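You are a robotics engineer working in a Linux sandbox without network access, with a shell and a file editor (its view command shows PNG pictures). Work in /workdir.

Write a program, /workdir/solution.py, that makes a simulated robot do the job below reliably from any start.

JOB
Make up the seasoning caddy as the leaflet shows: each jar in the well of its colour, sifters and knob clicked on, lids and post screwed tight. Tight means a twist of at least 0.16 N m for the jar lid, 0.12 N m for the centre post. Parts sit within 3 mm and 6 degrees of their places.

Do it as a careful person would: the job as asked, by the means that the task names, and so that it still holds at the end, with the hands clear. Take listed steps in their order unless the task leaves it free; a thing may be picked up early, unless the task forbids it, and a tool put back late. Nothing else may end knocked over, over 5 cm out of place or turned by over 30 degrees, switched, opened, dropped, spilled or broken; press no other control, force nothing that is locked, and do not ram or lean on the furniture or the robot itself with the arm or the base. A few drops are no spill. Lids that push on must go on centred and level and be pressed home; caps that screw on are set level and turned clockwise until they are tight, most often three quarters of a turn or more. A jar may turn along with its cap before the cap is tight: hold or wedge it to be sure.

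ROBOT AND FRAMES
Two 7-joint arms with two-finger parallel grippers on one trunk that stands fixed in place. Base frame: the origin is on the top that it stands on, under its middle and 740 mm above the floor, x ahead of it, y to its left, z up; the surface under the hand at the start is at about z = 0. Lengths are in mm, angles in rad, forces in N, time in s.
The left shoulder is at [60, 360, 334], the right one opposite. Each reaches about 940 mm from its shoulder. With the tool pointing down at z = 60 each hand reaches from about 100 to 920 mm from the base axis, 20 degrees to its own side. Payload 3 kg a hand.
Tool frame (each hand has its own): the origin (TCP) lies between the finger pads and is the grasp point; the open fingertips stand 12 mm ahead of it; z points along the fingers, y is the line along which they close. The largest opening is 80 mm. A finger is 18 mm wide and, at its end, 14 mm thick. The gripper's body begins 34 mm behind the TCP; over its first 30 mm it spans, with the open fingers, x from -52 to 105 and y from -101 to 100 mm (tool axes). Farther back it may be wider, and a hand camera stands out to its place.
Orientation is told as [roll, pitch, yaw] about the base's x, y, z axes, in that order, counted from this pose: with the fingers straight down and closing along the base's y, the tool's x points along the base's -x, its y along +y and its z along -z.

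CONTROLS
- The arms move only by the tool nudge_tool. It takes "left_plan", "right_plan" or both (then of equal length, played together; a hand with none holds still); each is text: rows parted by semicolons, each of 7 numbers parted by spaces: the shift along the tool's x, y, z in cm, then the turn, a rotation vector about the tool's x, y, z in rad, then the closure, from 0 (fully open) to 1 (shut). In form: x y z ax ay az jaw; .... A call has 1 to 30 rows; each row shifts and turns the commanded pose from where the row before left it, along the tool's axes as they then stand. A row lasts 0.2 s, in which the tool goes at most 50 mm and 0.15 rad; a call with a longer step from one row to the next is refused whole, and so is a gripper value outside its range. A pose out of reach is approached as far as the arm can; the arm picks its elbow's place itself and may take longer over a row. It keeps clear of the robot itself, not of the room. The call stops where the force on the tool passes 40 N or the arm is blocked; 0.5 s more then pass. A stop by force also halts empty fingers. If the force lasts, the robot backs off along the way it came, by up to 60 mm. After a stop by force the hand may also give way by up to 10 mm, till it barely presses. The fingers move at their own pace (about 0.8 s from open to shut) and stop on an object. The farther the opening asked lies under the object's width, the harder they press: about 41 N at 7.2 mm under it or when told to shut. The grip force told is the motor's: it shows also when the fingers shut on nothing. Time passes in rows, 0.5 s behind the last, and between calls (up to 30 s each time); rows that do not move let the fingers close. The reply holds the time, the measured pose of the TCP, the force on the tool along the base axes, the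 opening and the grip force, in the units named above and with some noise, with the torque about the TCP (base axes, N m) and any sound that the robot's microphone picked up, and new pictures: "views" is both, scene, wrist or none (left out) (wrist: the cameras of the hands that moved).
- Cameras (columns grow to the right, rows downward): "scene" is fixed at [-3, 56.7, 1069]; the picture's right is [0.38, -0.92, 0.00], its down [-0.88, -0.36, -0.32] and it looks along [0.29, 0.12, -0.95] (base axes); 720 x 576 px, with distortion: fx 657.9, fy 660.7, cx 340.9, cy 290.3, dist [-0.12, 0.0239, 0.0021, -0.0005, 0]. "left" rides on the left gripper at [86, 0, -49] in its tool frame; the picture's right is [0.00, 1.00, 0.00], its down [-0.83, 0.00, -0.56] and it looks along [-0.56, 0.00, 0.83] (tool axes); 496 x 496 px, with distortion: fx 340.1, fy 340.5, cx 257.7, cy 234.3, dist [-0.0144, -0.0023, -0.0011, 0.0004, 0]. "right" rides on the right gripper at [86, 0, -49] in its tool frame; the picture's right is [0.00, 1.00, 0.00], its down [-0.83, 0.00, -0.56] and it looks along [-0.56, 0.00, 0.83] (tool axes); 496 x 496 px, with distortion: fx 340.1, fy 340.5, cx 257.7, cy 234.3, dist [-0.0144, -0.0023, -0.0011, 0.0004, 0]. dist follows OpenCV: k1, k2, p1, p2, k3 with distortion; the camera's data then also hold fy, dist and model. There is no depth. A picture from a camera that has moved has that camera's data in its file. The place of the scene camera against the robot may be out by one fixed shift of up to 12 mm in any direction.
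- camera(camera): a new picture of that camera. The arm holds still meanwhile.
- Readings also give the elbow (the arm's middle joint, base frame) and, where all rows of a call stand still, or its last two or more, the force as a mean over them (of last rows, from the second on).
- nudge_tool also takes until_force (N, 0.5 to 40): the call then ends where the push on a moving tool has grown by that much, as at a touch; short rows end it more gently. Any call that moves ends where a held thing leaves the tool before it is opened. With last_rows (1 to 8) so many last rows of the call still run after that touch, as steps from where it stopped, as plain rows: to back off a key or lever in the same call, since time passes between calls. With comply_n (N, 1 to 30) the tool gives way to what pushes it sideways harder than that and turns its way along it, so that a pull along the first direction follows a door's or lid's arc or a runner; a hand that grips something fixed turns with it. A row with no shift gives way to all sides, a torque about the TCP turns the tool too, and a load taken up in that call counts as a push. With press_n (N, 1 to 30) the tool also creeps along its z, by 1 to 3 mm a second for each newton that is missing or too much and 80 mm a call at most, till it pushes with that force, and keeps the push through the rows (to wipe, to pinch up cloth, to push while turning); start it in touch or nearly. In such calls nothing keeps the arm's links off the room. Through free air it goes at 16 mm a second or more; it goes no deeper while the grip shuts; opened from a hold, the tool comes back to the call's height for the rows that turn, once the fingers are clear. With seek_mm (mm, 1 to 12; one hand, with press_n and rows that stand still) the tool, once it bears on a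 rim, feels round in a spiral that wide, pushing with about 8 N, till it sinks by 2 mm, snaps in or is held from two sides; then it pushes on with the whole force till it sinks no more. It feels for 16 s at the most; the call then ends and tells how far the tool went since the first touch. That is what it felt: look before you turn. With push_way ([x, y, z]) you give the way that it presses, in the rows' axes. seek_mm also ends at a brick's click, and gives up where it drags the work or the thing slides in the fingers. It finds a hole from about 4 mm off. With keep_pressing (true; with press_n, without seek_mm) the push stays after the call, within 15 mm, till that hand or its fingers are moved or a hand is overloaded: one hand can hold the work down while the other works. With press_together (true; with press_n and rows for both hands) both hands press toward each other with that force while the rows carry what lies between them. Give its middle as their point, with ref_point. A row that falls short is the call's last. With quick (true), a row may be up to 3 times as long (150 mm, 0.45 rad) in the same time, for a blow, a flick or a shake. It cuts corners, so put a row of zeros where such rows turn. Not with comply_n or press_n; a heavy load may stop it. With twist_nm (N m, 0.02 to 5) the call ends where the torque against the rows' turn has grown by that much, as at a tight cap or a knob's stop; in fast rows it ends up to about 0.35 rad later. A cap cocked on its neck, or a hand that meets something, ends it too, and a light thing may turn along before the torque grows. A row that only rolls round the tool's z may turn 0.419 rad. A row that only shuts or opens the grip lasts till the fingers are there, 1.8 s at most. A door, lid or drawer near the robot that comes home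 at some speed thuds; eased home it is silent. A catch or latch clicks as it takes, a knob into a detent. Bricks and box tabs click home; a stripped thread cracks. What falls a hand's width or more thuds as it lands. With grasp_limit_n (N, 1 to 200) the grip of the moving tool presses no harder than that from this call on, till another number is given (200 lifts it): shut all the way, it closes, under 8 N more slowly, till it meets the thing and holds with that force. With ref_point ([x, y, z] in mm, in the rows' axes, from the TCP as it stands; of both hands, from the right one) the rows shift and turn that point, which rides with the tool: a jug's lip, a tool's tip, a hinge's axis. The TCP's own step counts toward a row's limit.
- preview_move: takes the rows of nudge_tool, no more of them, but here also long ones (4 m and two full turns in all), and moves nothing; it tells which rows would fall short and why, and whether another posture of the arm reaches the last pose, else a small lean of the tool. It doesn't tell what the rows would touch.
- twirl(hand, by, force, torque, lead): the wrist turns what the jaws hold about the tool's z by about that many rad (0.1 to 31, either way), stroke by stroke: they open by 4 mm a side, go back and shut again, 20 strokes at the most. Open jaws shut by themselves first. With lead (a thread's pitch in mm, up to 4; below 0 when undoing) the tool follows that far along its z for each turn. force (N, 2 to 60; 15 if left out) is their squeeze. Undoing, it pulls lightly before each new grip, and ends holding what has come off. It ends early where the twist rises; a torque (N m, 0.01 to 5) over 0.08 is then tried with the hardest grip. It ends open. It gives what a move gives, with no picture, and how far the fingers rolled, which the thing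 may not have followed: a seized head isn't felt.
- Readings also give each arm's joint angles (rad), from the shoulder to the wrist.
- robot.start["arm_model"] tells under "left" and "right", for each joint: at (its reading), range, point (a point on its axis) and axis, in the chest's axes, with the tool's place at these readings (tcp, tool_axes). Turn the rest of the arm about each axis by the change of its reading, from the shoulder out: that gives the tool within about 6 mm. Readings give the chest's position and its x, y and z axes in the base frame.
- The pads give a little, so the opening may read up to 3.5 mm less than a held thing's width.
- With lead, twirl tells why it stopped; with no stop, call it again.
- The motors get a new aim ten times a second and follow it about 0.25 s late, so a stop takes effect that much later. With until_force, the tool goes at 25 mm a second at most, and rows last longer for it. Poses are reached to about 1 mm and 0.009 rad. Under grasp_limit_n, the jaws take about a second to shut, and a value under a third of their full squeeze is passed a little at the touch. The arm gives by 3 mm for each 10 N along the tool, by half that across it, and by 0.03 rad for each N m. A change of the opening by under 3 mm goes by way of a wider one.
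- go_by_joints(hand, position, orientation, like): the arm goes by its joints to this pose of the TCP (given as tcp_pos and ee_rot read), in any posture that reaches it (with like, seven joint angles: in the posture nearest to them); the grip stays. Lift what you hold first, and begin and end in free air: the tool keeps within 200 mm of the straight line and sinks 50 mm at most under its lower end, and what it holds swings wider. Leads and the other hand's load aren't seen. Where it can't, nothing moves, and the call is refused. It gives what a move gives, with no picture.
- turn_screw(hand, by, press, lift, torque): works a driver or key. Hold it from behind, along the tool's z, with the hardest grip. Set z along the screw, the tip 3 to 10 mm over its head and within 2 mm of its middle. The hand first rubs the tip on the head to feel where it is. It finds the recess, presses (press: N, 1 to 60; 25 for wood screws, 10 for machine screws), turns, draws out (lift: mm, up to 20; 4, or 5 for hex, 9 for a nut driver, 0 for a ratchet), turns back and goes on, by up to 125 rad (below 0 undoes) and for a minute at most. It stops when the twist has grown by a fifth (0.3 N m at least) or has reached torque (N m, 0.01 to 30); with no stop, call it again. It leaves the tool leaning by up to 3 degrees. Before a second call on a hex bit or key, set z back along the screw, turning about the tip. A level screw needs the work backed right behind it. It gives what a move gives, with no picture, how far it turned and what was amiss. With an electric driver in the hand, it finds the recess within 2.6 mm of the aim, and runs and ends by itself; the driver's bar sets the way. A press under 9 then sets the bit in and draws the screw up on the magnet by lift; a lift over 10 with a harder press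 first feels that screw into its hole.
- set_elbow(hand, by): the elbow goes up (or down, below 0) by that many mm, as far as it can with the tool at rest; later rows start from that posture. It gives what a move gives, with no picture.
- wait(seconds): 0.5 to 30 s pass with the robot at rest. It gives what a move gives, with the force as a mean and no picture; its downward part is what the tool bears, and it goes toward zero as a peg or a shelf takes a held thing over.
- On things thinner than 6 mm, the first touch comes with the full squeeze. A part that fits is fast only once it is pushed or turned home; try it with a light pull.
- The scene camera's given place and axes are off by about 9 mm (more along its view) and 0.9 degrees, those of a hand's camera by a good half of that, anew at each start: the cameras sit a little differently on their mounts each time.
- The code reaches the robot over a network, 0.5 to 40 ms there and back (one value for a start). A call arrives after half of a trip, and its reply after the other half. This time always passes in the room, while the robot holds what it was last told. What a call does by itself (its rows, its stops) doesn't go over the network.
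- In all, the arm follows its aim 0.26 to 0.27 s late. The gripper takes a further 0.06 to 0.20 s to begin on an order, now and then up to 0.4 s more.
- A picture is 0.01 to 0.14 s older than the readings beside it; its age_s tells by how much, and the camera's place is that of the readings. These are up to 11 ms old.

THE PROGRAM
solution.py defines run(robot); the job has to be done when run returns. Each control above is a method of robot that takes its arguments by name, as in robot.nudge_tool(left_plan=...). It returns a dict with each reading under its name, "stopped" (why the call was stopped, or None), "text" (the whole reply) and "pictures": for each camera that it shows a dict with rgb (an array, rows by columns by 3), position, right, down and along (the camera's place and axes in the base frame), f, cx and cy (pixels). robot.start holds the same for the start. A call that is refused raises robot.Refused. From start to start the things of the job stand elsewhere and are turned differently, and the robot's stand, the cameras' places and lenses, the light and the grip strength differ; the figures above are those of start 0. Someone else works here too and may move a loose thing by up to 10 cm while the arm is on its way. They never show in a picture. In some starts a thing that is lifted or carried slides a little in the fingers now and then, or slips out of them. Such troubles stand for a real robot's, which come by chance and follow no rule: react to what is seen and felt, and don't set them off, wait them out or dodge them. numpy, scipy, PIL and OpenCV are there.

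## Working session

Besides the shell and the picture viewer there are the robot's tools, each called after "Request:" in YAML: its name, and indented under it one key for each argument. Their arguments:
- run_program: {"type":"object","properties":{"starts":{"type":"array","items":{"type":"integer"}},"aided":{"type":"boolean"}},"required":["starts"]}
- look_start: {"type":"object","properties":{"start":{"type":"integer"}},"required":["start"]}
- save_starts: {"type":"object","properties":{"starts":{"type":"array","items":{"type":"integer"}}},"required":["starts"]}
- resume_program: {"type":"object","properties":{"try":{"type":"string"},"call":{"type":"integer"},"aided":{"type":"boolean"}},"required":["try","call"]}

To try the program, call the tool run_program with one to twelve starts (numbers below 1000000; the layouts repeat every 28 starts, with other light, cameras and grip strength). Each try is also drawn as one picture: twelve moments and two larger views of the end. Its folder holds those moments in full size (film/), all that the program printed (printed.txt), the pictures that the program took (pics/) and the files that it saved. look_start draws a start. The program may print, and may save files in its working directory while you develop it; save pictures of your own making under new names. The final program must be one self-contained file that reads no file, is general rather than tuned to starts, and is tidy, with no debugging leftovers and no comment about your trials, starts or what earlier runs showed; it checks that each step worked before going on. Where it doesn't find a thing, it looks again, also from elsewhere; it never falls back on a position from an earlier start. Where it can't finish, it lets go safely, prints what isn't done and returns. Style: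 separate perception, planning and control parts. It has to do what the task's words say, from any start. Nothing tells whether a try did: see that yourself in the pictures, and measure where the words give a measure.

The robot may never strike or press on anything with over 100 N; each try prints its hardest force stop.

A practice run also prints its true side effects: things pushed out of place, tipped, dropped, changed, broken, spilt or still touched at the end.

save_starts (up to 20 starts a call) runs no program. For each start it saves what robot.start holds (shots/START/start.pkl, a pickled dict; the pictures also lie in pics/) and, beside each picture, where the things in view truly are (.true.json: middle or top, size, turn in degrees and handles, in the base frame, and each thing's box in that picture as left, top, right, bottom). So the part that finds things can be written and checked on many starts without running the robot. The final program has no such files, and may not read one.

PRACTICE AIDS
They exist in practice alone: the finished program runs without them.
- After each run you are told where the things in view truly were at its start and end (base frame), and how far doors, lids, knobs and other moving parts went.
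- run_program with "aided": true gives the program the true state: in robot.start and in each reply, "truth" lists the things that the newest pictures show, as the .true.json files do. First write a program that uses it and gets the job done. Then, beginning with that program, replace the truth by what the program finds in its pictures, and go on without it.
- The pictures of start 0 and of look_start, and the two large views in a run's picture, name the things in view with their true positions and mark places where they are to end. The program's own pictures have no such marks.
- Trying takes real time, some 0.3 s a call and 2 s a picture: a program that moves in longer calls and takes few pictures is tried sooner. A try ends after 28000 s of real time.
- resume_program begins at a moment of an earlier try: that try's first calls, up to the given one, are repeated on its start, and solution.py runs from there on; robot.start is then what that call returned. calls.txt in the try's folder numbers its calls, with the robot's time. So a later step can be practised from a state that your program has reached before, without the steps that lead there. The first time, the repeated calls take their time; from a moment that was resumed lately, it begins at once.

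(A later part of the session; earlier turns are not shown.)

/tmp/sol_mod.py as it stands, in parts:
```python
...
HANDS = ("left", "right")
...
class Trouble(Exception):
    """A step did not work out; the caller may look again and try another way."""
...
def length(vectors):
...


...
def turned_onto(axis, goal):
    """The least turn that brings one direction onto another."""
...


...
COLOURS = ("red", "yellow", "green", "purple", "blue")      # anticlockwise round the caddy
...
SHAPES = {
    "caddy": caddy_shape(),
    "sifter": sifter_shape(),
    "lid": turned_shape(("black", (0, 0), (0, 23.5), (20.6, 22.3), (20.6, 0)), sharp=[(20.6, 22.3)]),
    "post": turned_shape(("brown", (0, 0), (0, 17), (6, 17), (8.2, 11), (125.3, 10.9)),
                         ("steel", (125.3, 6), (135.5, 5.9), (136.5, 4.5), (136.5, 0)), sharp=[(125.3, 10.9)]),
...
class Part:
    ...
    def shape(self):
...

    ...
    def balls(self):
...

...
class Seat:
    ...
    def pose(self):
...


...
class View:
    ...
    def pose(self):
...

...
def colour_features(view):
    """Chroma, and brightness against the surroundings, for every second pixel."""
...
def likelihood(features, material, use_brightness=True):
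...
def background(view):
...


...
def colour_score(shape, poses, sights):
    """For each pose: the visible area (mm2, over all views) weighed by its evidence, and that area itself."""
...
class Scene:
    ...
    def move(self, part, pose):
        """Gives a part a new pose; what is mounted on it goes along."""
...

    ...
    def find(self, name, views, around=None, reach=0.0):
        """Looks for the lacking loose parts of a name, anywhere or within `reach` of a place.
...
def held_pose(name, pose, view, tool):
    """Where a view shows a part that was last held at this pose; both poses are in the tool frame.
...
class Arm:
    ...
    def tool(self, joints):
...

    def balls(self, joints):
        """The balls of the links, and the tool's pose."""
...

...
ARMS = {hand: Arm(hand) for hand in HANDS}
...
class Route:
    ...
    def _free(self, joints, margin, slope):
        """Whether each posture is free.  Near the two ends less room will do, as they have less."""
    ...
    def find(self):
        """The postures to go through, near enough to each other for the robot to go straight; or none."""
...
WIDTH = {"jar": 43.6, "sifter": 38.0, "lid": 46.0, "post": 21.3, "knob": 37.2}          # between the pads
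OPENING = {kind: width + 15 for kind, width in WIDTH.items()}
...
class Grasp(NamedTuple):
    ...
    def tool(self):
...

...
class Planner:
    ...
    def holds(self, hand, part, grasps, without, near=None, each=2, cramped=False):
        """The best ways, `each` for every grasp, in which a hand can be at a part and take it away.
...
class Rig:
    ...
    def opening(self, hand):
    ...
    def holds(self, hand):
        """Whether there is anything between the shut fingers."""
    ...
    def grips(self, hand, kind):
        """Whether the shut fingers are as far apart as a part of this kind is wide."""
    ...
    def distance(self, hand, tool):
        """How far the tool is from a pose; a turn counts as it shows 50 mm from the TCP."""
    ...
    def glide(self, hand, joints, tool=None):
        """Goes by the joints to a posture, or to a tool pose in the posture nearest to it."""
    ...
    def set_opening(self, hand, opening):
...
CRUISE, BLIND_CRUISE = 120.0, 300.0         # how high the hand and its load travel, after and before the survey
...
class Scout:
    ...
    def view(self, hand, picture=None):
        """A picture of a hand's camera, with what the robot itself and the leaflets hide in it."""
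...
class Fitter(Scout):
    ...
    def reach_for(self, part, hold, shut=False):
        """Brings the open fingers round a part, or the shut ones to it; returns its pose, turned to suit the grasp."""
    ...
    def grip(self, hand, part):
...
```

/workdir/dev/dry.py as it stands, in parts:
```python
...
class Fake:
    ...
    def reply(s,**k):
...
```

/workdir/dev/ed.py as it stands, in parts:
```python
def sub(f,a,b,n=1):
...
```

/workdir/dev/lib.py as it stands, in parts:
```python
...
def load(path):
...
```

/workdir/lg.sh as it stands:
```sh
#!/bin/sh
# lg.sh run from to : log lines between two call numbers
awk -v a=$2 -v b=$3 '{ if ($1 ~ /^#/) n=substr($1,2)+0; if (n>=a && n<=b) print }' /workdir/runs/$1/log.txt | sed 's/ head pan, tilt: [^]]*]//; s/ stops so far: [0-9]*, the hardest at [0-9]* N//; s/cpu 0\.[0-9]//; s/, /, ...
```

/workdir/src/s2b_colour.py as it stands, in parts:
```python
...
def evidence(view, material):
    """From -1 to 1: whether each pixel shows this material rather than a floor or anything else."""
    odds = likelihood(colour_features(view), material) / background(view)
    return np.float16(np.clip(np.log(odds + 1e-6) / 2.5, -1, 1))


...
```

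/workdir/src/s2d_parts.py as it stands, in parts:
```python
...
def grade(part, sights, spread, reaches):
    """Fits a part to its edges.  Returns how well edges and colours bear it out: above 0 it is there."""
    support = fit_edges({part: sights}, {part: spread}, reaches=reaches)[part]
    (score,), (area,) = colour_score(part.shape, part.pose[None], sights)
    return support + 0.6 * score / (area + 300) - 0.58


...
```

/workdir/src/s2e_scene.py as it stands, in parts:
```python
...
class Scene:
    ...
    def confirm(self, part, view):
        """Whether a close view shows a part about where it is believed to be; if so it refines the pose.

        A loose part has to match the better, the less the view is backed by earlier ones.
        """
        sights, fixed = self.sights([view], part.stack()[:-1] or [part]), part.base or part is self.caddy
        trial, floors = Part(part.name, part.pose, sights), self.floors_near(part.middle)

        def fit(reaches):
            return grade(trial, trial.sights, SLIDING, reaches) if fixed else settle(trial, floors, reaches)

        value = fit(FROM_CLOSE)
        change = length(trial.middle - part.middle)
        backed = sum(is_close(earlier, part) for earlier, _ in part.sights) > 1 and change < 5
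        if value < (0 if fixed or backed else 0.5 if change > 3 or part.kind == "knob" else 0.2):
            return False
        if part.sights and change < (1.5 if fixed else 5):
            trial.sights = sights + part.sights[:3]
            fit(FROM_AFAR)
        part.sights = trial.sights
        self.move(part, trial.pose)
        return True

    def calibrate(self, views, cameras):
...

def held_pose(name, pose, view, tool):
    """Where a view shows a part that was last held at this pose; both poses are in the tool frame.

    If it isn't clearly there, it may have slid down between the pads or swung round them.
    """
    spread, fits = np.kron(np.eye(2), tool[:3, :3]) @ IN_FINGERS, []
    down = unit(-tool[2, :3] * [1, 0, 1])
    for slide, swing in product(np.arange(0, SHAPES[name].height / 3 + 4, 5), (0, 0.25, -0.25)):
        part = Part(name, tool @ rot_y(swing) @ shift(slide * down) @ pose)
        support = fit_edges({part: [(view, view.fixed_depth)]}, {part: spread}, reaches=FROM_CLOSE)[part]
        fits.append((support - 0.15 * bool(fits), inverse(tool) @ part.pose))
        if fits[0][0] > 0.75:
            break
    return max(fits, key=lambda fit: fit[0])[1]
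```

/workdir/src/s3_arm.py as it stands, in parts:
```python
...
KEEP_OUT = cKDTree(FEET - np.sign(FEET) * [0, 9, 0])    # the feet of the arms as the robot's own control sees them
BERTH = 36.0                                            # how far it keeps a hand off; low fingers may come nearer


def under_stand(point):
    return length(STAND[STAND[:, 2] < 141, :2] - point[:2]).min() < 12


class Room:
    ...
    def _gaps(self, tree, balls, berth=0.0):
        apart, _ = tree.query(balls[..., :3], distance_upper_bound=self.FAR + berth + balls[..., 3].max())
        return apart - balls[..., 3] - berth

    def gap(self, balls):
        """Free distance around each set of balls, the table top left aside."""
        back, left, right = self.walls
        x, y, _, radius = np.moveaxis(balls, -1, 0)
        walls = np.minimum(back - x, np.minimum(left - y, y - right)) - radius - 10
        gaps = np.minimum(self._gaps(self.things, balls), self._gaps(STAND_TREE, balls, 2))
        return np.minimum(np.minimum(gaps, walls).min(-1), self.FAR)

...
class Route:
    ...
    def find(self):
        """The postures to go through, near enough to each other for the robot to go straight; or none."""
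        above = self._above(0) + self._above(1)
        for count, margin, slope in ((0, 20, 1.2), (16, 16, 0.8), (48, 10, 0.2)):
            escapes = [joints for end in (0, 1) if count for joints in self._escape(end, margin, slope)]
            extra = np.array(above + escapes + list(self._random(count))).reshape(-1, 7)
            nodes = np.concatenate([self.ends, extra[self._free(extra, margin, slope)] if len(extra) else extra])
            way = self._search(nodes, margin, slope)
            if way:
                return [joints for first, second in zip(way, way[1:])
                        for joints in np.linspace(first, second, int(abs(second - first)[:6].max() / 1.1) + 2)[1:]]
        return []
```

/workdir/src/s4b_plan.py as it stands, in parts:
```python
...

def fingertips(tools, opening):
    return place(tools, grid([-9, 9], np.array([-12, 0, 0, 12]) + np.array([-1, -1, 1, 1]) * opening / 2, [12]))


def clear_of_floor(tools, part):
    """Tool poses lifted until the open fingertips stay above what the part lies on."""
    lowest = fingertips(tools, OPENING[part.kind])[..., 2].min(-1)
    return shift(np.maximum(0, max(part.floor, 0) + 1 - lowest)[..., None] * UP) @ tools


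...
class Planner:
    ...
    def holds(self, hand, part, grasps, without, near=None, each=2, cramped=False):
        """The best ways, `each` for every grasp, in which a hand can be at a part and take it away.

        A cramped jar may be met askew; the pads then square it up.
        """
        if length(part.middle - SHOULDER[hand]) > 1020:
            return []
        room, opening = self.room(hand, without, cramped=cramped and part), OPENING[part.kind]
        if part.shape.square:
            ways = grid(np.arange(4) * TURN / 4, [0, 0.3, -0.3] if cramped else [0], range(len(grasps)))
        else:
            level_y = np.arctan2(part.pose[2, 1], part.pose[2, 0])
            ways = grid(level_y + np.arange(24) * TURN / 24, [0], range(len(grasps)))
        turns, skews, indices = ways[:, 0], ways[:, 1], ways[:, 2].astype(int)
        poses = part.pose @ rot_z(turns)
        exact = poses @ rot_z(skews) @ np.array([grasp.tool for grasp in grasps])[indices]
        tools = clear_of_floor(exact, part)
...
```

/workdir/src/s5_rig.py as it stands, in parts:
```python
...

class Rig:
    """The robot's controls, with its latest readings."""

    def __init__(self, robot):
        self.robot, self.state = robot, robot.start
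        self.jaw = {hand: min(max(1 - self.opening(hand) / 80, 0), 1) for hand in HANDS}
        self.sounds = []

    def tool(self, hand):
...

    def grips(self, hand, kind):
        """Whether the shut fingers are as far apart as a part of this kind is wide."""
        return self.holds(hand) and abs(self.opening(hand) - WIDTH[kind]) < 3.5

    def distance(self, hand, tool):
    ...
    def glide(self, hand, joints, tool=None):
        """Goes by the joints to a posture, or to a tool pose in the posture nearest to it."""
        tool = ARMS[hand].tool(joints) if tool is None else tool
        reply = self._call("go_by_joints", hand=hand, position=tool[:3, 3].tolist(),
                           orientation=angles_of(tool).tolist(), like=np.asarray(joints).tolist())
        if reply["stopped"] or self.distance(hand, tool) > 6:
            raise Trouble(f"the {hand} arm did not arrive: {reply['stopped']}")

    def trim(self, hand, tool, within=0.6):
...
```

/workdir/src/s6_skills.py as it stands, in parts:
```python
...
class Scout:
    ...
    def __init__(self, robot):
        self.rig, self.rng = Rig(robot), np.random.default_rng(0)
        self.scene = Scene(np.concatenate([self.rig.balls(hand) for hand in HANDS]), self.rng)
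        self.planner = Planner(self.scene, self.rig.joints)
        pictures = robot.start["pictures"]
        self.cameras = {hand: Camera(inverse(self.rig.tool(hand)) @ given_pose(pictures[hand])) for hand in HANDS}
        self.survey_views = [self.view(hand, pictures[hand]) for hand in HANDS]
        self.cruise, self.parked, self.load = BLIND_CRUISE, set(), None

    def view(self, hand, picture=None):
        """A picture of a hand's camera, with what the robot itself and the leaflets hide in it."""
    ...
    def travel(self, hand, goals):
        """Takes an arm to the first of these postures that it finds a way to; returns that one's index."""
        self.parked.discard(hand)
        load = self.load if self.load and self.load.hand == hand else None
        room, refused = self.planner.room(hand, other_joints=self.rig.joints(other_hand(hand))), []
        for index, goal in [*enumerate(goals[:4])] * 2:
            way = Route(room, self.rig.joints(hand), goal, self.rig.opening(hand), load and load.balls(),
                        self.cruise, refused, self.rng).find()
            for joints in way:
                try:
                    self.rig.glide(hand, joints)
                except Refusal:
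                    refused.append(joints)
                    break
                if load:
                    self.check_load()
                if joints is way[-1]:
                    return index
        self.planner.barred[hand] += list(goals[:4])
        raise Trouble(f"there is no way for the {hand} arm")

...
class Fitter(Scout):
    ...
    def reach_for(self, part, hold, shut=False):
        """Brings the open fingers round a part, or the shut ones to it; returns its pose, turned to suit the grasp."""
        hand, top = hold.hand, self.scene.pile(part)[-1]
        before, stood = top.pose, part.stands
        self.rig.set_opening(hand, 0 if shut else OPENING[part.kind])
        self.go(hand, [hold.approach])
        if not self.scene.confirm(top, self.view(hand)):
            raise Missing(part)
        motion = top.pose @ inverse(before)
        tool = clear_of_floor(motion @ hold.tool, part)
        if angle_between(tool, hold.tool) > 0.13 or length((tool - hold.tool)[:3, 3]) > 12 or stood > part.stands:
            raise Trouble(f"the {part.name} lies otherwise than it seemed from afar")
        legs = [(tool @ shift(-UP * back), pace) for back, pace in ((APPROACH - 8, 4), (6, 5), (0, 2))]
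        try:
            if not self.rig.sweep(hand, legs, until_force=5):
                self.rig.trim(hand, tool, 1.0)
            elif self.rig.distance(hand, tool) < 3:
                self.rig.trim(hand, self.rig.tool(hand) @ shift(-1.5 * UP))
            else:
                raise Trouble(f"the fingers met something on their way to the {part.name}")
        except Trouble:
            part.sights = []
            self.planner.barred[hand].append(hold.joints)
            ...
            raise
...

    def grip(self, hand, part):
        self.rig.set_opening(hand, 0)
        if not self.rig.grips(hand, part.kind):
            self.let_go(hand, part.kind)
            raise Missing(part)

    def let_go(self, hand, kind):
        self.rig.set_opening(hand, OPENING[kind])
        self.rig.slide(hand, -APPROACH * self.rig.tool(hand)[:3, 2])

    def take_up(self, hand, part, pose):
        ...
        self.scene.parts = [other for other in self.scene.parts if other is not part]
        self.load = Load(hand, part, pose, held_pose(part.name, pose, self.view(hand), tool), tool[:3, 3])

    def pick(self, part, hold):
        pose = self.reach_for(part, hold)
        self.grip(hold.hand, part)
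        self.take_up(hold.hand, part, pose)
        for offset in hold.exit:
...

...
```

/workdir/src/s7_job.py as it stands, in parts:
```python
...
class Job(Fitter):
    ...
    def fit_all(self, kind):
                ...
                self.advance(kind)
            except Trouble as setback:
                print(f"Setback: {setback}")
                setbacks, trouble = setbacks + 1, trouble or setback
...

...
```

View /tmp/a.jpg

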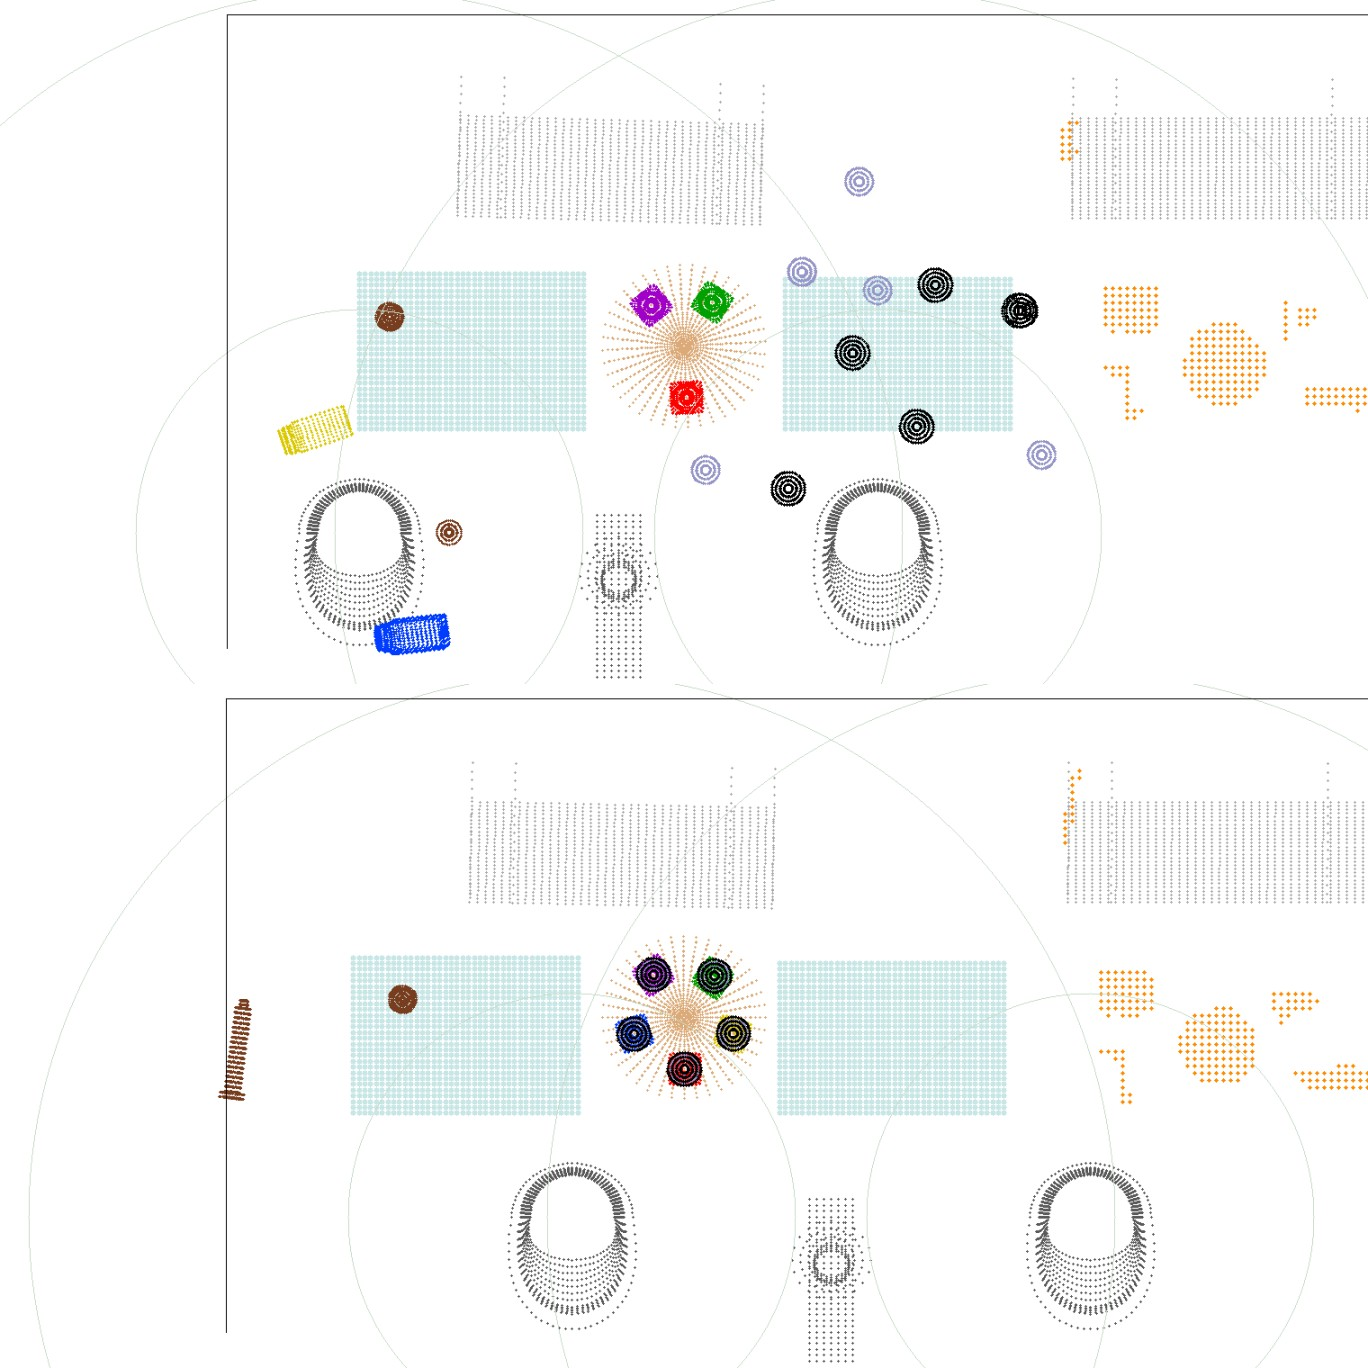

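```bash
cd /workdir; c(){ sed 's/, /,/g; s/cpu 0\.[0-9]//; s/-0\.0\([],]\)/0\1/g; s/\([[,]\)0\.0\([],]\)/\10\2/g; s/ F=.*T=[^]]*\]//' | cut -c1-${1:-175}; }; for s in 8 18; do echo "=== $s"; grep -B5 -A12 "left the tool" runs/024_start$s/log.txt | grep -v "camera\|ADVANCE\|wait\|HELD" | c | grep -v "^  #.*go_by.*op=5[0-9]\|nudge1 "; done
```

```text
=== 8
  #121 238.7 nudge16 l {'until_force': 5} p=[213.5,646.0,24.6] e=[0.3,0,1.55] op=58.9 
  #124 242.5 nudge4 l  p=[212.8,645.9,65.0] e=[0.3,0,1.55] op=45.8 
  #125 246.1 go_by l  p=[413.5,570.4,294.1] e=[0.49,-0.13,0.5] op=0.0 cpu 1.2 heard: thud stopped (left hand): the held thing left the tool; the commanded pose is now the meas
RECOVER the left arm did not arrive: stopped (left hand): the held thing left the tool; the commanded pose is now the measured one
FIND yellow jar [[477.0,639.0,22.0]]
MOVE green jar right from [91.8 52.3 47.7] to seat [362.4  64.2  10.2] cost 6.6
--
  #212 407.4 nudge4 l  p=[527.1,591.6,64.8] e=[0,0.57,-0.4] op=37.4 
  #213 408.5 go_by l  p=[527.9,592.2,68.2] e=[0,0.57,-0.4] op=0.0  stopped (left hand): the held thing left the tool; the commanded pose is now the measured 
RECOVER the left arm did not arrive: stopped (left hand): the held thing left the tool; the commanded pose is now the measured one
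FIND yellow jar [[511.0,585.0,22.0]]
MOVE yellow jar left from [510.8 585.3  21.9] to table [372. 416.   8.] cost 9.0
=== 18
  #135 256.1 nudge16 l {'until_force': 5} p=[323.6,807.8,77.5] e=[-0.01,0.4,0.62] op=58.7 
  #138 259.6 nudge4 l  p=[323.5,808.0,118.7] e=[0,0.4,0.62] op=33.4 
  #139 260.8 go_by l  p=[324.4,809.3,123.7] e=[0,0.39,0.62] op=0.1  stopped (left hand): the held thing left the tool; the commanded pose is now the measured 
RECOVER the left arm did not arrive: stopped (left hand): the held thing left the tool; the commanded pose is now the measured one
FIND yellow jar [[332.0,815.0,55.0]]
MOVE yellow jar left from [331.9 814.6  55.5] to seat [313.6 349.7  10.1] cost 3.7
```

```bash
cd /workdir; c(){ sed 's/, /,/g; s/cpu 0\.[0-9]//; s/-0\.0\([],]\)/0\1/g; s/\([[,]\)0\.0\([],]\)/\10\2/g' | cut -c1-${1:-165}; }; for s in 3 4 8 13 18 22 24; do echo "=== $s"; grep -B1 "^RECOVER the" runs/024_start$s/log.txt | grep -v "did not arrive\|^--\|go_by.*stopped" | c; done
```

```text
=== 3
CONFIRM sifter True grades [0.5,0.48,0.04,0.14,0.39,0.13,-0.16,0.18] moved [ 0.1 -0.7  2.1] at [420.1  34.5  11.1] err [-0.9 -0.5 -0.9] tilt 17:22
RECOVER the sifter lies otherwise than it seemed from afar
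=== 4
CONFIRM sifter False grades [-0.85,-0.94] moved [0. 0. 0.] at [269.8   2.6  11.2] err [13.8 52.6  6.2] tilt 21:0
RECOVER the sifter is not where it was
CONFIRM sifter False grades [-0.3,-0.41] moved [0. 0. 0.] at [ 96.3 202.8   4.3] err [-4.7 -5.2 -0.7] tilt 0:0
RECOVER the sifter is not where it was
CONFIRM post True grades [0.73,0.69,0.73,0.73] moved [ 0.  0. -0.] at [298.9 824.   76.2] err [-0.1 -0.  -0.8] tilt 0:0
RECOVER the post lies otherwise than it seemed from afar
=== 8
CONFIRM purple jar False grades [0.28,0.18] moved [0. 0. 0.] at [250.1 344.7  55.6] err [ 0.1 -1.3 -0.4] tilt 0:0
RECOVER the purple jar is not where it was
CONFIRM post True grades [0.66,0.63,0.28,0.66,0.73,0.31,0.21,0.7] moved [-0.2  0.2 -0.1] at [414.6 517.   76.1] err [-0.4  0.  -0.9] tilt 0:0
RECOVER the post lies otherwise than it seemed from afar
CONFIRM knob False grades [0.47,0.46] moved [0. 0. 0.] at [428.1 310.9  18.3] 
RECOVER the knob is not where it was
CONFIRM knob True grades [0.43,0.42,0.51,0.48,0.48] moved [-0.1 -0.8  2.2] at [427.4 310.5  19.4] 
RECOVER the knob lies otherwise than it seemed from afar
CONFIRM knob True grades [0.49,0.51,0.5,0.52,0.23] moved [ 0.6  0.4 -2.1] at [428.1 310.9  17.3] 
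RECOVER the knob lies otherwise than it seemed from afar
CONFIRM knob False grades [-0.11,-0.14] moved [0. 0. 0.] at [380.  392.   22.5] 
RECOVER the knob is not where it was
=== 13
CONFIRM green jar False grades [-0.41,-0.44] moved [0. 0. 0.] at [468.  224.   47.7] err [  0.  -14.   -0.3] tilt 0:0
RECOVER the green jar is not where it was
CONFIRM knob True grades [0.71,0.71,0.71,0.62,0.07] moved [-0.4 -0.5  0.8] at [366.9 119.6  22.7] 
RECOVER the knob lies otherwise than it seemed from afar
=== 18
CONFIRM yellow jar False grades [0.02,-0.17] moved [0. 0. 0.] at [331.9 814.6  55.5] err [-0.1 -0.4 -0.5] tilt 0:0
RECOVER the yellow jar is not where it was
  #266 489.7 nudge6 l  p=[318.4,115.2,77.0] e=[0,-0.01,-1.65] F=[0.3,0.3,0.3] T=[-0.01,0.01,0.03] op=53.2 
RECOVER the fingers met something on their way to the sifter
CONFIRM sifter False grades [-1.05,-1.05] moved [0. 0. 0.] at [318.2 115.3  12.3] err [-53.8  14.3  -0.7] tilt 0:0
RECOVER the sifter is not where it was
CONFIRM sifter False grades [-0.15,-0.13] moved [0. 0. 0.] at [460.  128.    4.3] err [-4.   6.  -0.7] tilt 0:0
RECOVER the sifter is not where it was
  #628 1188.3 nudge5 r  p=[350.1,342.0,163.8] e=[0,0.0,-1.37] F=[-0.3,0.2,0.2] T=[0,-0.01,0] op=60.5 
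RECOVER the right hand cannot turn the lid on from there
CONFIRM knob False grades [0.44,0.45,0.49] moved [0. 0. 0.] at [415.8 717.   21.2] 
RECOVER the knob is not where it was
=== 22
CONFIRM knob False grades [0.42,0.42] moved [0. 0. 0.] at [338.5 606.4  22.6] err [ 0.5  0.4 -0.4] tilt 0:0
RECOVER the knob is not where it was
=== 24
  #196 403.1 nudge5 l  p=[102.8,549.5,76.9] e=[-0.31,0.29,0.13] F=[-0.4,-0.6,0.3] T=[0.01,-0.01,0] op=58.4 
RECOVER the red jar is not where it was
  #220 456.0 nudge5 l  p=[104.2,549.7,79.0] e=[-0.31,0.29,0.12] F=[-0.4,0.4,0.2] T=[0.01,0.01,0.01] op=58.2 
RECOVER the red jar is not where it was
  #243 508.2 nudge5 l  p=[103.2,548.0,77.9] e=[-0.31,0.29,0.11] F=[-0.1,0.1,-0.1] T=[0.01,0.01,-0.01] op=58.3 
RECOVER the red jar is not where it was
  #261 549.1 nudge5 l  p=[103.1,547.6,76.9] e=[-0.31,0.29,0.1] F=[-0.3,-0.7,0.5] T=[0.01,0,-0.01] op=58.4 
RECOVER the red jar is not where it was
  #313 658.9 nudge4 l  p=[85.2,674.3,62.9] e=[0,0.77,3.01] F=[-0.8,0.8,0.2] T=[0.01,0.04,0.01] op=0.0  stopped in row 4 (left hand): the held thing left the tool; th
RECOVER the red jar slipped out of the fingers
```

```bash
cd /workdir; ./lg.sh 024_start18 263 267 230; echo; ./lg.sh 024_start18 620 640 210 | grep -v camera; echo; ./lg.sh 024_start24 191 196; ./lg.sh 024_start24 275 313 | grep "^[A-Z]\|nudge1 " | cut -c1-170
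```

```text
  #263 484.5 go_by l  p=[317.8,115.7,77.3] e=[0,0.0,-1.66] F=[-0.7,-1.1,-0.7] T=[-0.03,0.06,-0.02] op=53.2 
  #264 camera left 
CONFIRM sifter True grades [0.8,0.78,0.81,0.8] moved [ 0.  0. -0.] at [318.2 115.3  12.3] err [ 0.2  0.3 -0.7] tilt 0:0
  #265 487.9 nudge16 l {'until_force': 5} p=[318.5,115.7,29.1] e=[0,0.0,-1.66] F=[-0.1,1.0,1.2] T=[-0.01,-0.04,0.02] op=53.2  stopped in row 13 (left hand): force changed; the commanded pose now lies on the row's lin
  #266 489.7 nudge6 l  p=[318.4,115.2,77.0] e=[0,-0.01,-1.65] F=[0.3,0.3,0.3] T=[-0.01,0.01,0.03] op=53.2 
RECOVER the fingers met something on their way to the sifter
ADVANCE sifter at call 266
MOVE sifter left from [318.2 115.3  12.3] to seat [434.8 365.8  99. ] cost 2.8
  #267 492.6 go_by l  p=[317.9,115.0,76.6] e=[0,0,-2.22] F=[0.4,0.2,-0.2] T=[0.01,-0.04,0.01] op=53.2 cpu 1.4

  #620 1178.4 go_by r  p=[349.8,341.2,108.6] e=[0,0,-1.37] F=[0.2,-0.4,0.6] T=[0,0.01,-0.03] op=66.2 
  #621 1180.0 nudge1 r  p=[349.9,341.2,108.5] e=[0,0,-1.37] F=[0.1,-0.2,-0.6] T=[0.03,0.03,0] op=45.8 
  #622 1181.3 nudge3 r {'twist_nm': 0.22799999999999998,'press_n': 4} p=[350.1,341.1,108.2] e=[0,0,-1.67] F=[0.4,-0.5,3.4] T=[-0.04,0.05,0] op=45.8 
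STROKE lid False turned 1.19
  #623 1182.5 nudge1 r  p=[349.9,341.0,106.0] e=[0,0.0,-1.67] F=[0.5,-0.3,0.2] T=[0.02,0.02,0.03] op=65.7 
  #624 1183.3 nudge1 r  p=[349.2,341.6,105.3] e=[0,0.0,-1.37] F=[-0.8,0.1,-0.6] T=[0.04,-0.05,-0.02] op=65.7 
  #625 1184.0 go_by r  p=[349.7,341.4,108.5] e=[0,0.0,-1.37] F=[0.3,0.3,1.0] T=[0,0.02,0] op=65.7 
  #626 1185.5 nudge1 r  p=[349.8,341.4,108.4] e=[0,0.0,-1.37] F=[0,0.5,0.2] T=[0,-0.01,-0.06] op=45.5 
  #627 1186.7 nudge1 r  p=[349.8,341.4,108.4] e=[0,0.0,-1.37] F=[0.2,-0.4,-1.2] T=[0.02,0.02,0.02] op=60.5 
  #628 1188.3 nudge5 r  p=[350.1,342.0,163.8] e=[0,0.0,-1.37] F=[-0.3,0.2,0.2] T=[0,-0.01,0] op=60.5 
RECOVER the right hand cannot turn the lid on from there
ADVANCE lid at call 628
  #629 1190.0 go_by r  p=[349.9,341.4,162.8] e=[0,0,-1.37] F=[-0.9,0,-0.8] T=[0.01,-0.01,-0.03] op=60.5 
CONFIRM lid True grades [0.37] moved [ 0.6 -0.7 -0. ] at [350.4 340.6 103.5] err [ 0.4 -0.4 -0.5] tilt 0:0
  #631 1193.7 nudge15 r {'until_force': 5} p=[349.7,340.6,107.9] e=[0,0.0,-1.39] F=[0,-0.4,0.1] T=[0.01,-0.03,0.04] op=60.5 
  #632 1195.4 nudge1 r  p=[349.8,340.6,107.8] e=[0,0.0,-1.39] F=[1.2,-0.6,-0.7] T=[-0.02,0.04,-0.02] op=45.6 
  #633 1201.9 nudge29 r {'twist_nm': 0.22799999999999998,'press_n': 4} p=[350.8,341.5,105.9] e=[0,0.0,1.99] F=[-1.0,-0.9,4.7] T=[-0.06,-0.02,0.02] op=45.6 
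STROKE lid False turned 4.09
  #634 1203.6 nudge5 r {'twist_nm': 0.208,'press_n': 4} p=[351.6,341.0,105.4] e=[0,0.0,1.49] F=[-0.7,-0.6,3.2] T=[-0.07,0.04,0.02] op=45.6 
STROKE lid False turned 4.59
  #635 1204.7 nudge1 r  p=[351.6,340.9,104.1] e=[0,0.0,1.49] F=[0.2,0.1,-0.6] T=[0.03,0.02,0] op=65.7 
  #636 1206.9 nudge8 r  p=[351.6,340.6,104.1] e=[0,0,-1.89] F=[0.9,-0.4,-0.8] T=[0.02,0,0.0] op=65.7 
  #637 1207.7 go_by r  p=[350.0,340.6,105.7] e=[0,0,-1.89] F=[-0.6,-0.9,-0.2] T=[0.03,-0.04,0.01] op=65.7 
  #638 1209.4 nudge1 r  p=[350.1,340.5,106.0] e=[0,0,-1.89] F=[0.7,-0.6,0.5] T=[0.03,0,0.03] op=45.8 
  #639 1214.7 nudge23 r {'twist_nm': 0.19799999999999998,'press_n': 4} p=[350.0,341.2,104.4] e=[0,0,2.13] F=[-0.2,-0.6,4.0] T=[-0.1,0,0.01] op=45.8 
STROKE lid False turned 6.86
  #640 1215.8 nudge1 r  p=[350.4,340.6,102.3] e=[0,0,2.13] F=[0.4,-0.2,0.6] T=[-0.01,0.03,0.01] op=66.2 

  #191 394.7 go_by l  p=[103.1,548.9,76.6] e=[-0.31,0.28,0.12] F=[-0.1,0,0.5] T=[0,-0.02,0.02] op=58.2 
  #192 camera left 
CONFIRM red jar True grades [0.39,0.27,0.49,0.45] moved [ 0.  0. -0.] at [ 73.  526.8  21.9] err [ 1.   0.8 -0.1] tilt 90:90
  #193 398.5 nudge15 l {'until_force': 5} p=[89.7,530.4,27.1] e=[-0.31,0.29,0.13] F=[0.1,0.8,0] T=[-0.01,0.03,0.01] op=58.2 
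  #194 400.0 nudge1 l  p=[89.7,530.4,27.6] e=[-0.31,0.29,0.13] F=[0.2,-0.7,4.7] T=[0.07,0.01,0] op=50.6 
  #195 401.6 nudge1 l  p=[89.4,530.7,28.1] e=[-0.31,0.29,0.13] F=[0.3,-0.2,0.3] T=[-0.05,-0.05,0.01] op=58.4 
  #196 403.1 nudge5 l  p=[102.8,549.5,76.9] e=[-0.31,0.29,0.13] F=[-0.4,-0.6,0.3] T=[0.01,-0.01,0] op=58.4 
RECOVER the red jar is not where it was
ADVANCE jar at call 196
CONFIRM red jar True grades [0.53,0.56,0.57,0.58] moved [ 0.2  0.  -0. ] at [ 72.6 525.4  21.8] err [ 0.6  0.4 -0.2] tilt 90:90
  #280 599.6 nudge1 l  p=[103.4,652.7,43.4] e=[0,0.9,0.39] F=[-0.2,-0.1,0.3] T=[0.02,0.02,0] op=58.4 
FIND red jar [[48.0,651.0,22.0]]
ADVANCE jar at call 289
MOVE red jar left from [ 47.6 650.7  21.8] to table [155.3 665.9  21.9] cost 3.6
CONFIRM red jar True grades [0.41,0.28,0.53,0.51] moved [-0.1 -0.1  0. ] at [ 47.6 650.6  21.8] err [-0.4  0.6 -0.2] tilt 90:90
  #295 629.0 nudge1 l  p=[50.2,668.8,21.9] e=[0,0.3,1.44] F=[0.3,0.3,0.5] T=[0.01,0,-0.03] op=44.0 
HELD red jar support [0.53] best 0.53 change [-0.3  0.1  1.5  0.   2.1 -0.1] given err [-0.3  0.6 -0.2] tilt 90:90 seen err [-0.4  0.5 -1. ] tilt 88:90
HELD red jar support [0.5] best 0.5 change [-0.  -0.   0.1 -0.   0.   0. ] given err [ 0.3 -0.4 -1.6] tilt 88:90 seen err [ 0.3 -0.4 -1.6] tilt 88:90
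LOWERED to [ 0.2  0.5 -0.2]
  #303 640.3 nudge1 l  p=[126.3,670.0,21.8] e=[0,0.3,-0.13] F=[-1.0,0.6,-0.5] T=[-0.01,0.03,-0.03] op=58.7 
ADVANCE jar at call 304
MOVE red jar left from [108.  672.   21.9] to table [ 516. -152.    0.] cost 7.7
CONFIRM red jar True grades [0.43,0.38] moved [-0.2 -0.2 -0. ] at [107.8 671.8  21.9] err [ 0.8 -0.2 -0.1] tilt 90:90
  #311 656.1 nudge1 l  p=[85.5,674.8,21.5] e=[0,0.77,3.01] F=[-0.6,-0.7,0.1] T=[-0.01,0.02,-0.01] op=43.7 
HELD red jar support [0.67] best 0.67 change [ 1.3  0.1 -1.8  0.2 -3.1 -0.6] given err [ 0.8 -0.2 -0.1] tilt 90:90 seen err [ 0.5 -0.   0.8] tilt 87:90
RECOVER the red jar slipped out of the fingers
```

```bash
cd /workdir; export OMP_NUM_THREADS=1 OPENBLAS_NUM_THREADS=1; cat dev/ed.py; : > dev/cfg.py; cat > dev/e1.py <<'E'
from dev.ed import sub
# lamp
sub('s3_arm', '''def under_stand(point):''', '''LAMP_DEPTH, LAMP_FOOT = 210.0, 770.0                    # lamps stand out from the back wall, above some height


def under_stand(point):''')
sub('s3_arm', '''low fingers may come nearer


LAMP''', '''low fingers may come nearer
LAMP''')
sub('s3_arm', '''        x, y, _, radius = np.moveaxis(balls, -1, 0)
        walls = np.minimum(back - x, np.minimum(left - y, y - right)) - radius - 10
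''', '''        x, y, z, radius = np.moveaxis(balls, -1, 0)
        lamps = np.maximum(back - LAMP_DEPTH - x, LAMP_FOOT - z)
        walls = np.min([back - x, lamps, left - y, y - right], 0) - radius - 10
''')
sub('s3_arm', '''distance_upper_bound=self.FAR + berth + balls[..., 3].max())''', '''distance_upper_bound=self.FAR + berth + balls[..., 3].max(initial=0))''')
sub('s3_arm', '''            nodes = np.concatenate([self.ends, extra[self._free(extra, margin, slope)] if len(extra) else extra])
''', '''            nodes = np.concatenate([self.ends, extra[self._free(extra, margin, slope)]])
''')
# bumps
sub('s5_rig', '''class Rig:''', '''class Bump(Trouble):
    """An arm has met something on its way."""


class Rig:''')
sub('s5_rig', '''        if reply["stopped"] or self.distance(hand, tool) > 6:
            raise Trouble(f"the {hand} arm did not arrive: {reply['stopped']}")
''', '''        if any(word in str(reply["stopped"]) for word in ("force", "blocked")):
            raise Bump(f"the {hand} arm met something")
        if reply["stopped"] or self.distance(hand, tool) > 6:
            raise Trouble(f"the {hand} arm did not arrive: {reply['stopped']}")
''')
sub('s6_skills', '''                        self.cruise, refused, self.rng).find()
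            for joints in way:
                try:
                    self.rig.glide(hand, joints)
                except Refusal:
                    refused.append(joints)
                    break
''', '''                        self.cruise, refused + self.bumps[hand], self.rng).find()
            for joints in way:
                before = self.rig.joints(hand)
                try:
                    self.rig.glide(hand, joints)
                except Refusal:
                    refused.append(joints)
                    break
                except Bump:
                    self.bumps[hand].append(self.rig.joints(hand))
                    self.planner.barred[hand].append(goal)
                    self.rig.glide(hand, before)
                    raise
''')
sub('s6_skills', '''        self.cruise, self.parked, self.load = BLIND_CRUISE, set(), None
''', '''        self.cruise, self.parked, self.load = BLIND_CRUISE, set(), None
        self.bumps = {hand: [] for hand in HANDS}       # postures in which an arm has met something unknown
''')
# colours
sub('s2b_colour', '''    """From -1 to 1: whether each pixel shows this material rather than a floor or anything else."""
    odds = likelihood(colour_features(view), material) / background(view)
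''', '''    """From -1 to 1: whether each pixel shows this material rather than a floor, another label or anything else."""
    features = colour_features(view)
    rivals = [likelihood(features, colour) for colour in COLOURS if material in COLOURS and colour != material]
    odds = likelihood(features, material) / sum(rivals, background(view))
''')
sub('s2d_parts', '''    (score,), (area,) = colour_score(part.shape, part.pose[None], sights)
    return support + 0.6 * score / (area + 300) - 0.58
''', '''    names = [name for name in SHAPES if name.endswith(part.kind)]
    scores = {name: colour_score(SHAPES[name], part.pose[None], sights) for name in names}
    (score,), (area,) = scores[part.name]
    mistaken = any(other > score + 0.1 * area for (other,), _ in scores.values())
    return support + 0.6 * score / (area + 300) - 0.58 - mistaken
''')
# round parts keep their spin
sub('s2e_scene', '''        part.sights = trial.sights
        self.move(part, trial.pose)
        return True
''', '''        if not part.shape.square and part is not self.caddy:
            trial.pose[:3, :3] = (turned_onto(part.pose[:3, 2], trial.pose[:3, 2]) @ part.pose)[:3, :3]
        part.sights = trial.sights
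        self.move(part, trial.pose)
        return True
''')
# held pose
sub('s2e_scene', '''def held_pose(name, pose, view, tool):''', '''def held_pose(name, pose, view, tool, may_have_slid=True):''')
sub('s2e_scene', '''        if fits[0][0] > 0.75:
''', '''        if fits[0][0] > 0.75 or not may_have_slid:
''')
sub('s6_skills', '''held_pose(part.name, pose, self.view(hand), tool), tool[:3, 3])''', '''held_pose(part.name, pose, self.view(hand), tool, False), tool[:3, 3])''')
# askew grips
sub('s5_rig', '''    def grips(self, hand, kind):
        """Whether the shut fingers are as far apart as a part of this kind is wide."""
        return self.holds(hand) and abs(self.opening(hand) - WIDTH[kind]) < 3.5
''', '''    def grips(self, hand, kind, askew=False):
        """Whether the shut fingers are as far apart as a part of this kind is wide, or as a jar is askew."""
        excess = self.opening(hand) - WIDTH[kind]
        return self.holds(hand) and -3.5 < excess < (14.5 if askew and kind == "jar" else 3.5)
''')
sub('s6_skills', '''    def grip(self, hand, part):
        self.rig.set_opening(hand, 0)
        if not self.rig.grips(hand, part.kind):
''', '''    def grip(self, hand, part, askew=False):
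        self.rig.set_opening(hand, 0)
        if not self.rig.grips(hand, part.kind, askew):
''')
sub('s6_skills', '''        self.rig.set_opening(hand, OPENING[kind])
        self.rig.slide''', '''        self.rig.set_opening(hand, max(OPENING[kind], self.rig.opening(hand) + 10))
        self.rig.slide''')
sub('s6_skills', '''        pose = self.reach_for(part, hold)
        self.grip(hold.hand, part)
''', '''        pose = self.reach_for(part, hold)
        self.grip(hold.hand, part, askew=True)
''')
sub('s6_skills', '''0 if shut else OPENING[part.kind])''', '''0 if shut else opening_for(part))''')
sub('s4b_plan', '''def fingertips(tools, opening):''', '''def opening_for(part):
    """How wide the fingers come to a part; a lying jar may be rolled on to a corner."""
    return OPENING[part.kind] + 7 * (part.lies and part.shape.square)


def fingertips(tools, opening):''')
sub('s4b_plan', '''fingertips(tools, OPENING[part.kind])[..., 2]''', '''fingertips(tools, opening_for(part))[..., 2]''')
sub('s4b_plan', '''cramped=cramped and part), OPENING[part.kind]
''', '''cramped=cramped and part), opening_for(part)
''')
sub('s4b_plan', '''        A cramped jar may be met askew; the pads then square it up.
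''', '''        A cramped jar may be met askew.
''')
sub('s7_job', '''            except Trouble as setback:
''', '''            except (Trouble, ValueError, IndexError) as setback:
''')
E
python -m dev.e1 && cat > dev/c4.py <<'E'
from dev.lib import *
H=[]
for f in sorted(glob.glob('runs/024*/rec.pkl')):
    d=pickle.load(open(f,'rb'));prev=None;cur=None
    for c,k,r in d['rec']:
        if not r or 'left_tcp_pos' not in r: continue
        h=k.get('hand') or ('left' if 'left_plan' in k else 'right')
        held=r[h+'_gripper_force']>10 and r[h+'_opening']>8
        if c=='go_by_joints' and held and prev is not None:
            q=np.linspace(prev[h+'_joint angles'],r[h+'_joint angles'],10);t=ARMS[h].tool(q)[:,:3,3]
            if length(t[0]-t[-1])>8 or cur:
                cur=cur or [r[h+'_opening'],0,0,0];cur[1]=max(cur[1],t[:,2].max());cur[2]+=r['time']-prev['time'];cur[3]+=1
        elif cur and c!='camera':
            if cur[2]>1.5:H.append(cur)
            cur=None
        prev=r
H=np.array(H)
for n,(a,b) in dict(post=(15,25),small=(35,39.5),jar=(42,44.7),lid=(45,47)).items():
    m=(H[:,0]>a)&(H[:,0]<b);print(n,m.sum(),'max z pct',np.percentile(H[m,1],[10,50,75,90]).round(),'time',np.percentile(H[m,2],[10,50,90]).round(1))
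E
python -m dev.c4
```

```text
def sub(f,a,b,n=1):
    f='/workdir/'+(f if '/' in f else 'src/'+f)
    s=open(f).read(); assert s.count(a)==n,(f,a,s.count(a)); open(f,'w').write(s.replace(a,b))Traceback (most recent call last):
  File "<frozen runpy>", line 203, in _run_module_as_main
  File "<frozen runpy>", line 88, in _run_code
  File "/workdir/dev/e1.py", line 3, in <module>
    sub('s3_arm', '''def under_stand(point):''', '''LAMP_DEPTH, LAMP_FOOT = 210.0, 770.0                    # lamps stand out from the back wall, above some height
    ~~~^^^^^^^^^^^^^^^^^^^^^^^^^^^^^^^^^^^^^^^^^^^^^^^^^^^^^^^^^^^^^^^^^^^^^^^^^^^^^^^^^^^^^^^^^^^^^^^^^^^^^^^^^^^^^^^^^^^^^^^^^^^^^^^^^^^^^^^^^^^^^^^^^^^^^^^^^^^^
    
    
    
    
    def under_stand(point):''')
    ^^^^^^^^^^^^^^^^^^^^^^^^^^^
  File "/workdir/dev/ed.py", line 3, in sub
    s=open(f).read(); assert s.count(a)==n,(f,a,s.count(a)); open(f,'w').write(s.replace(a,b))
      ~~~~^^^
FileNotFoundError: [Errno 2] No such file or directory: '/workdir/src/s3_arm'
python3.13: No module named dev.c4
```

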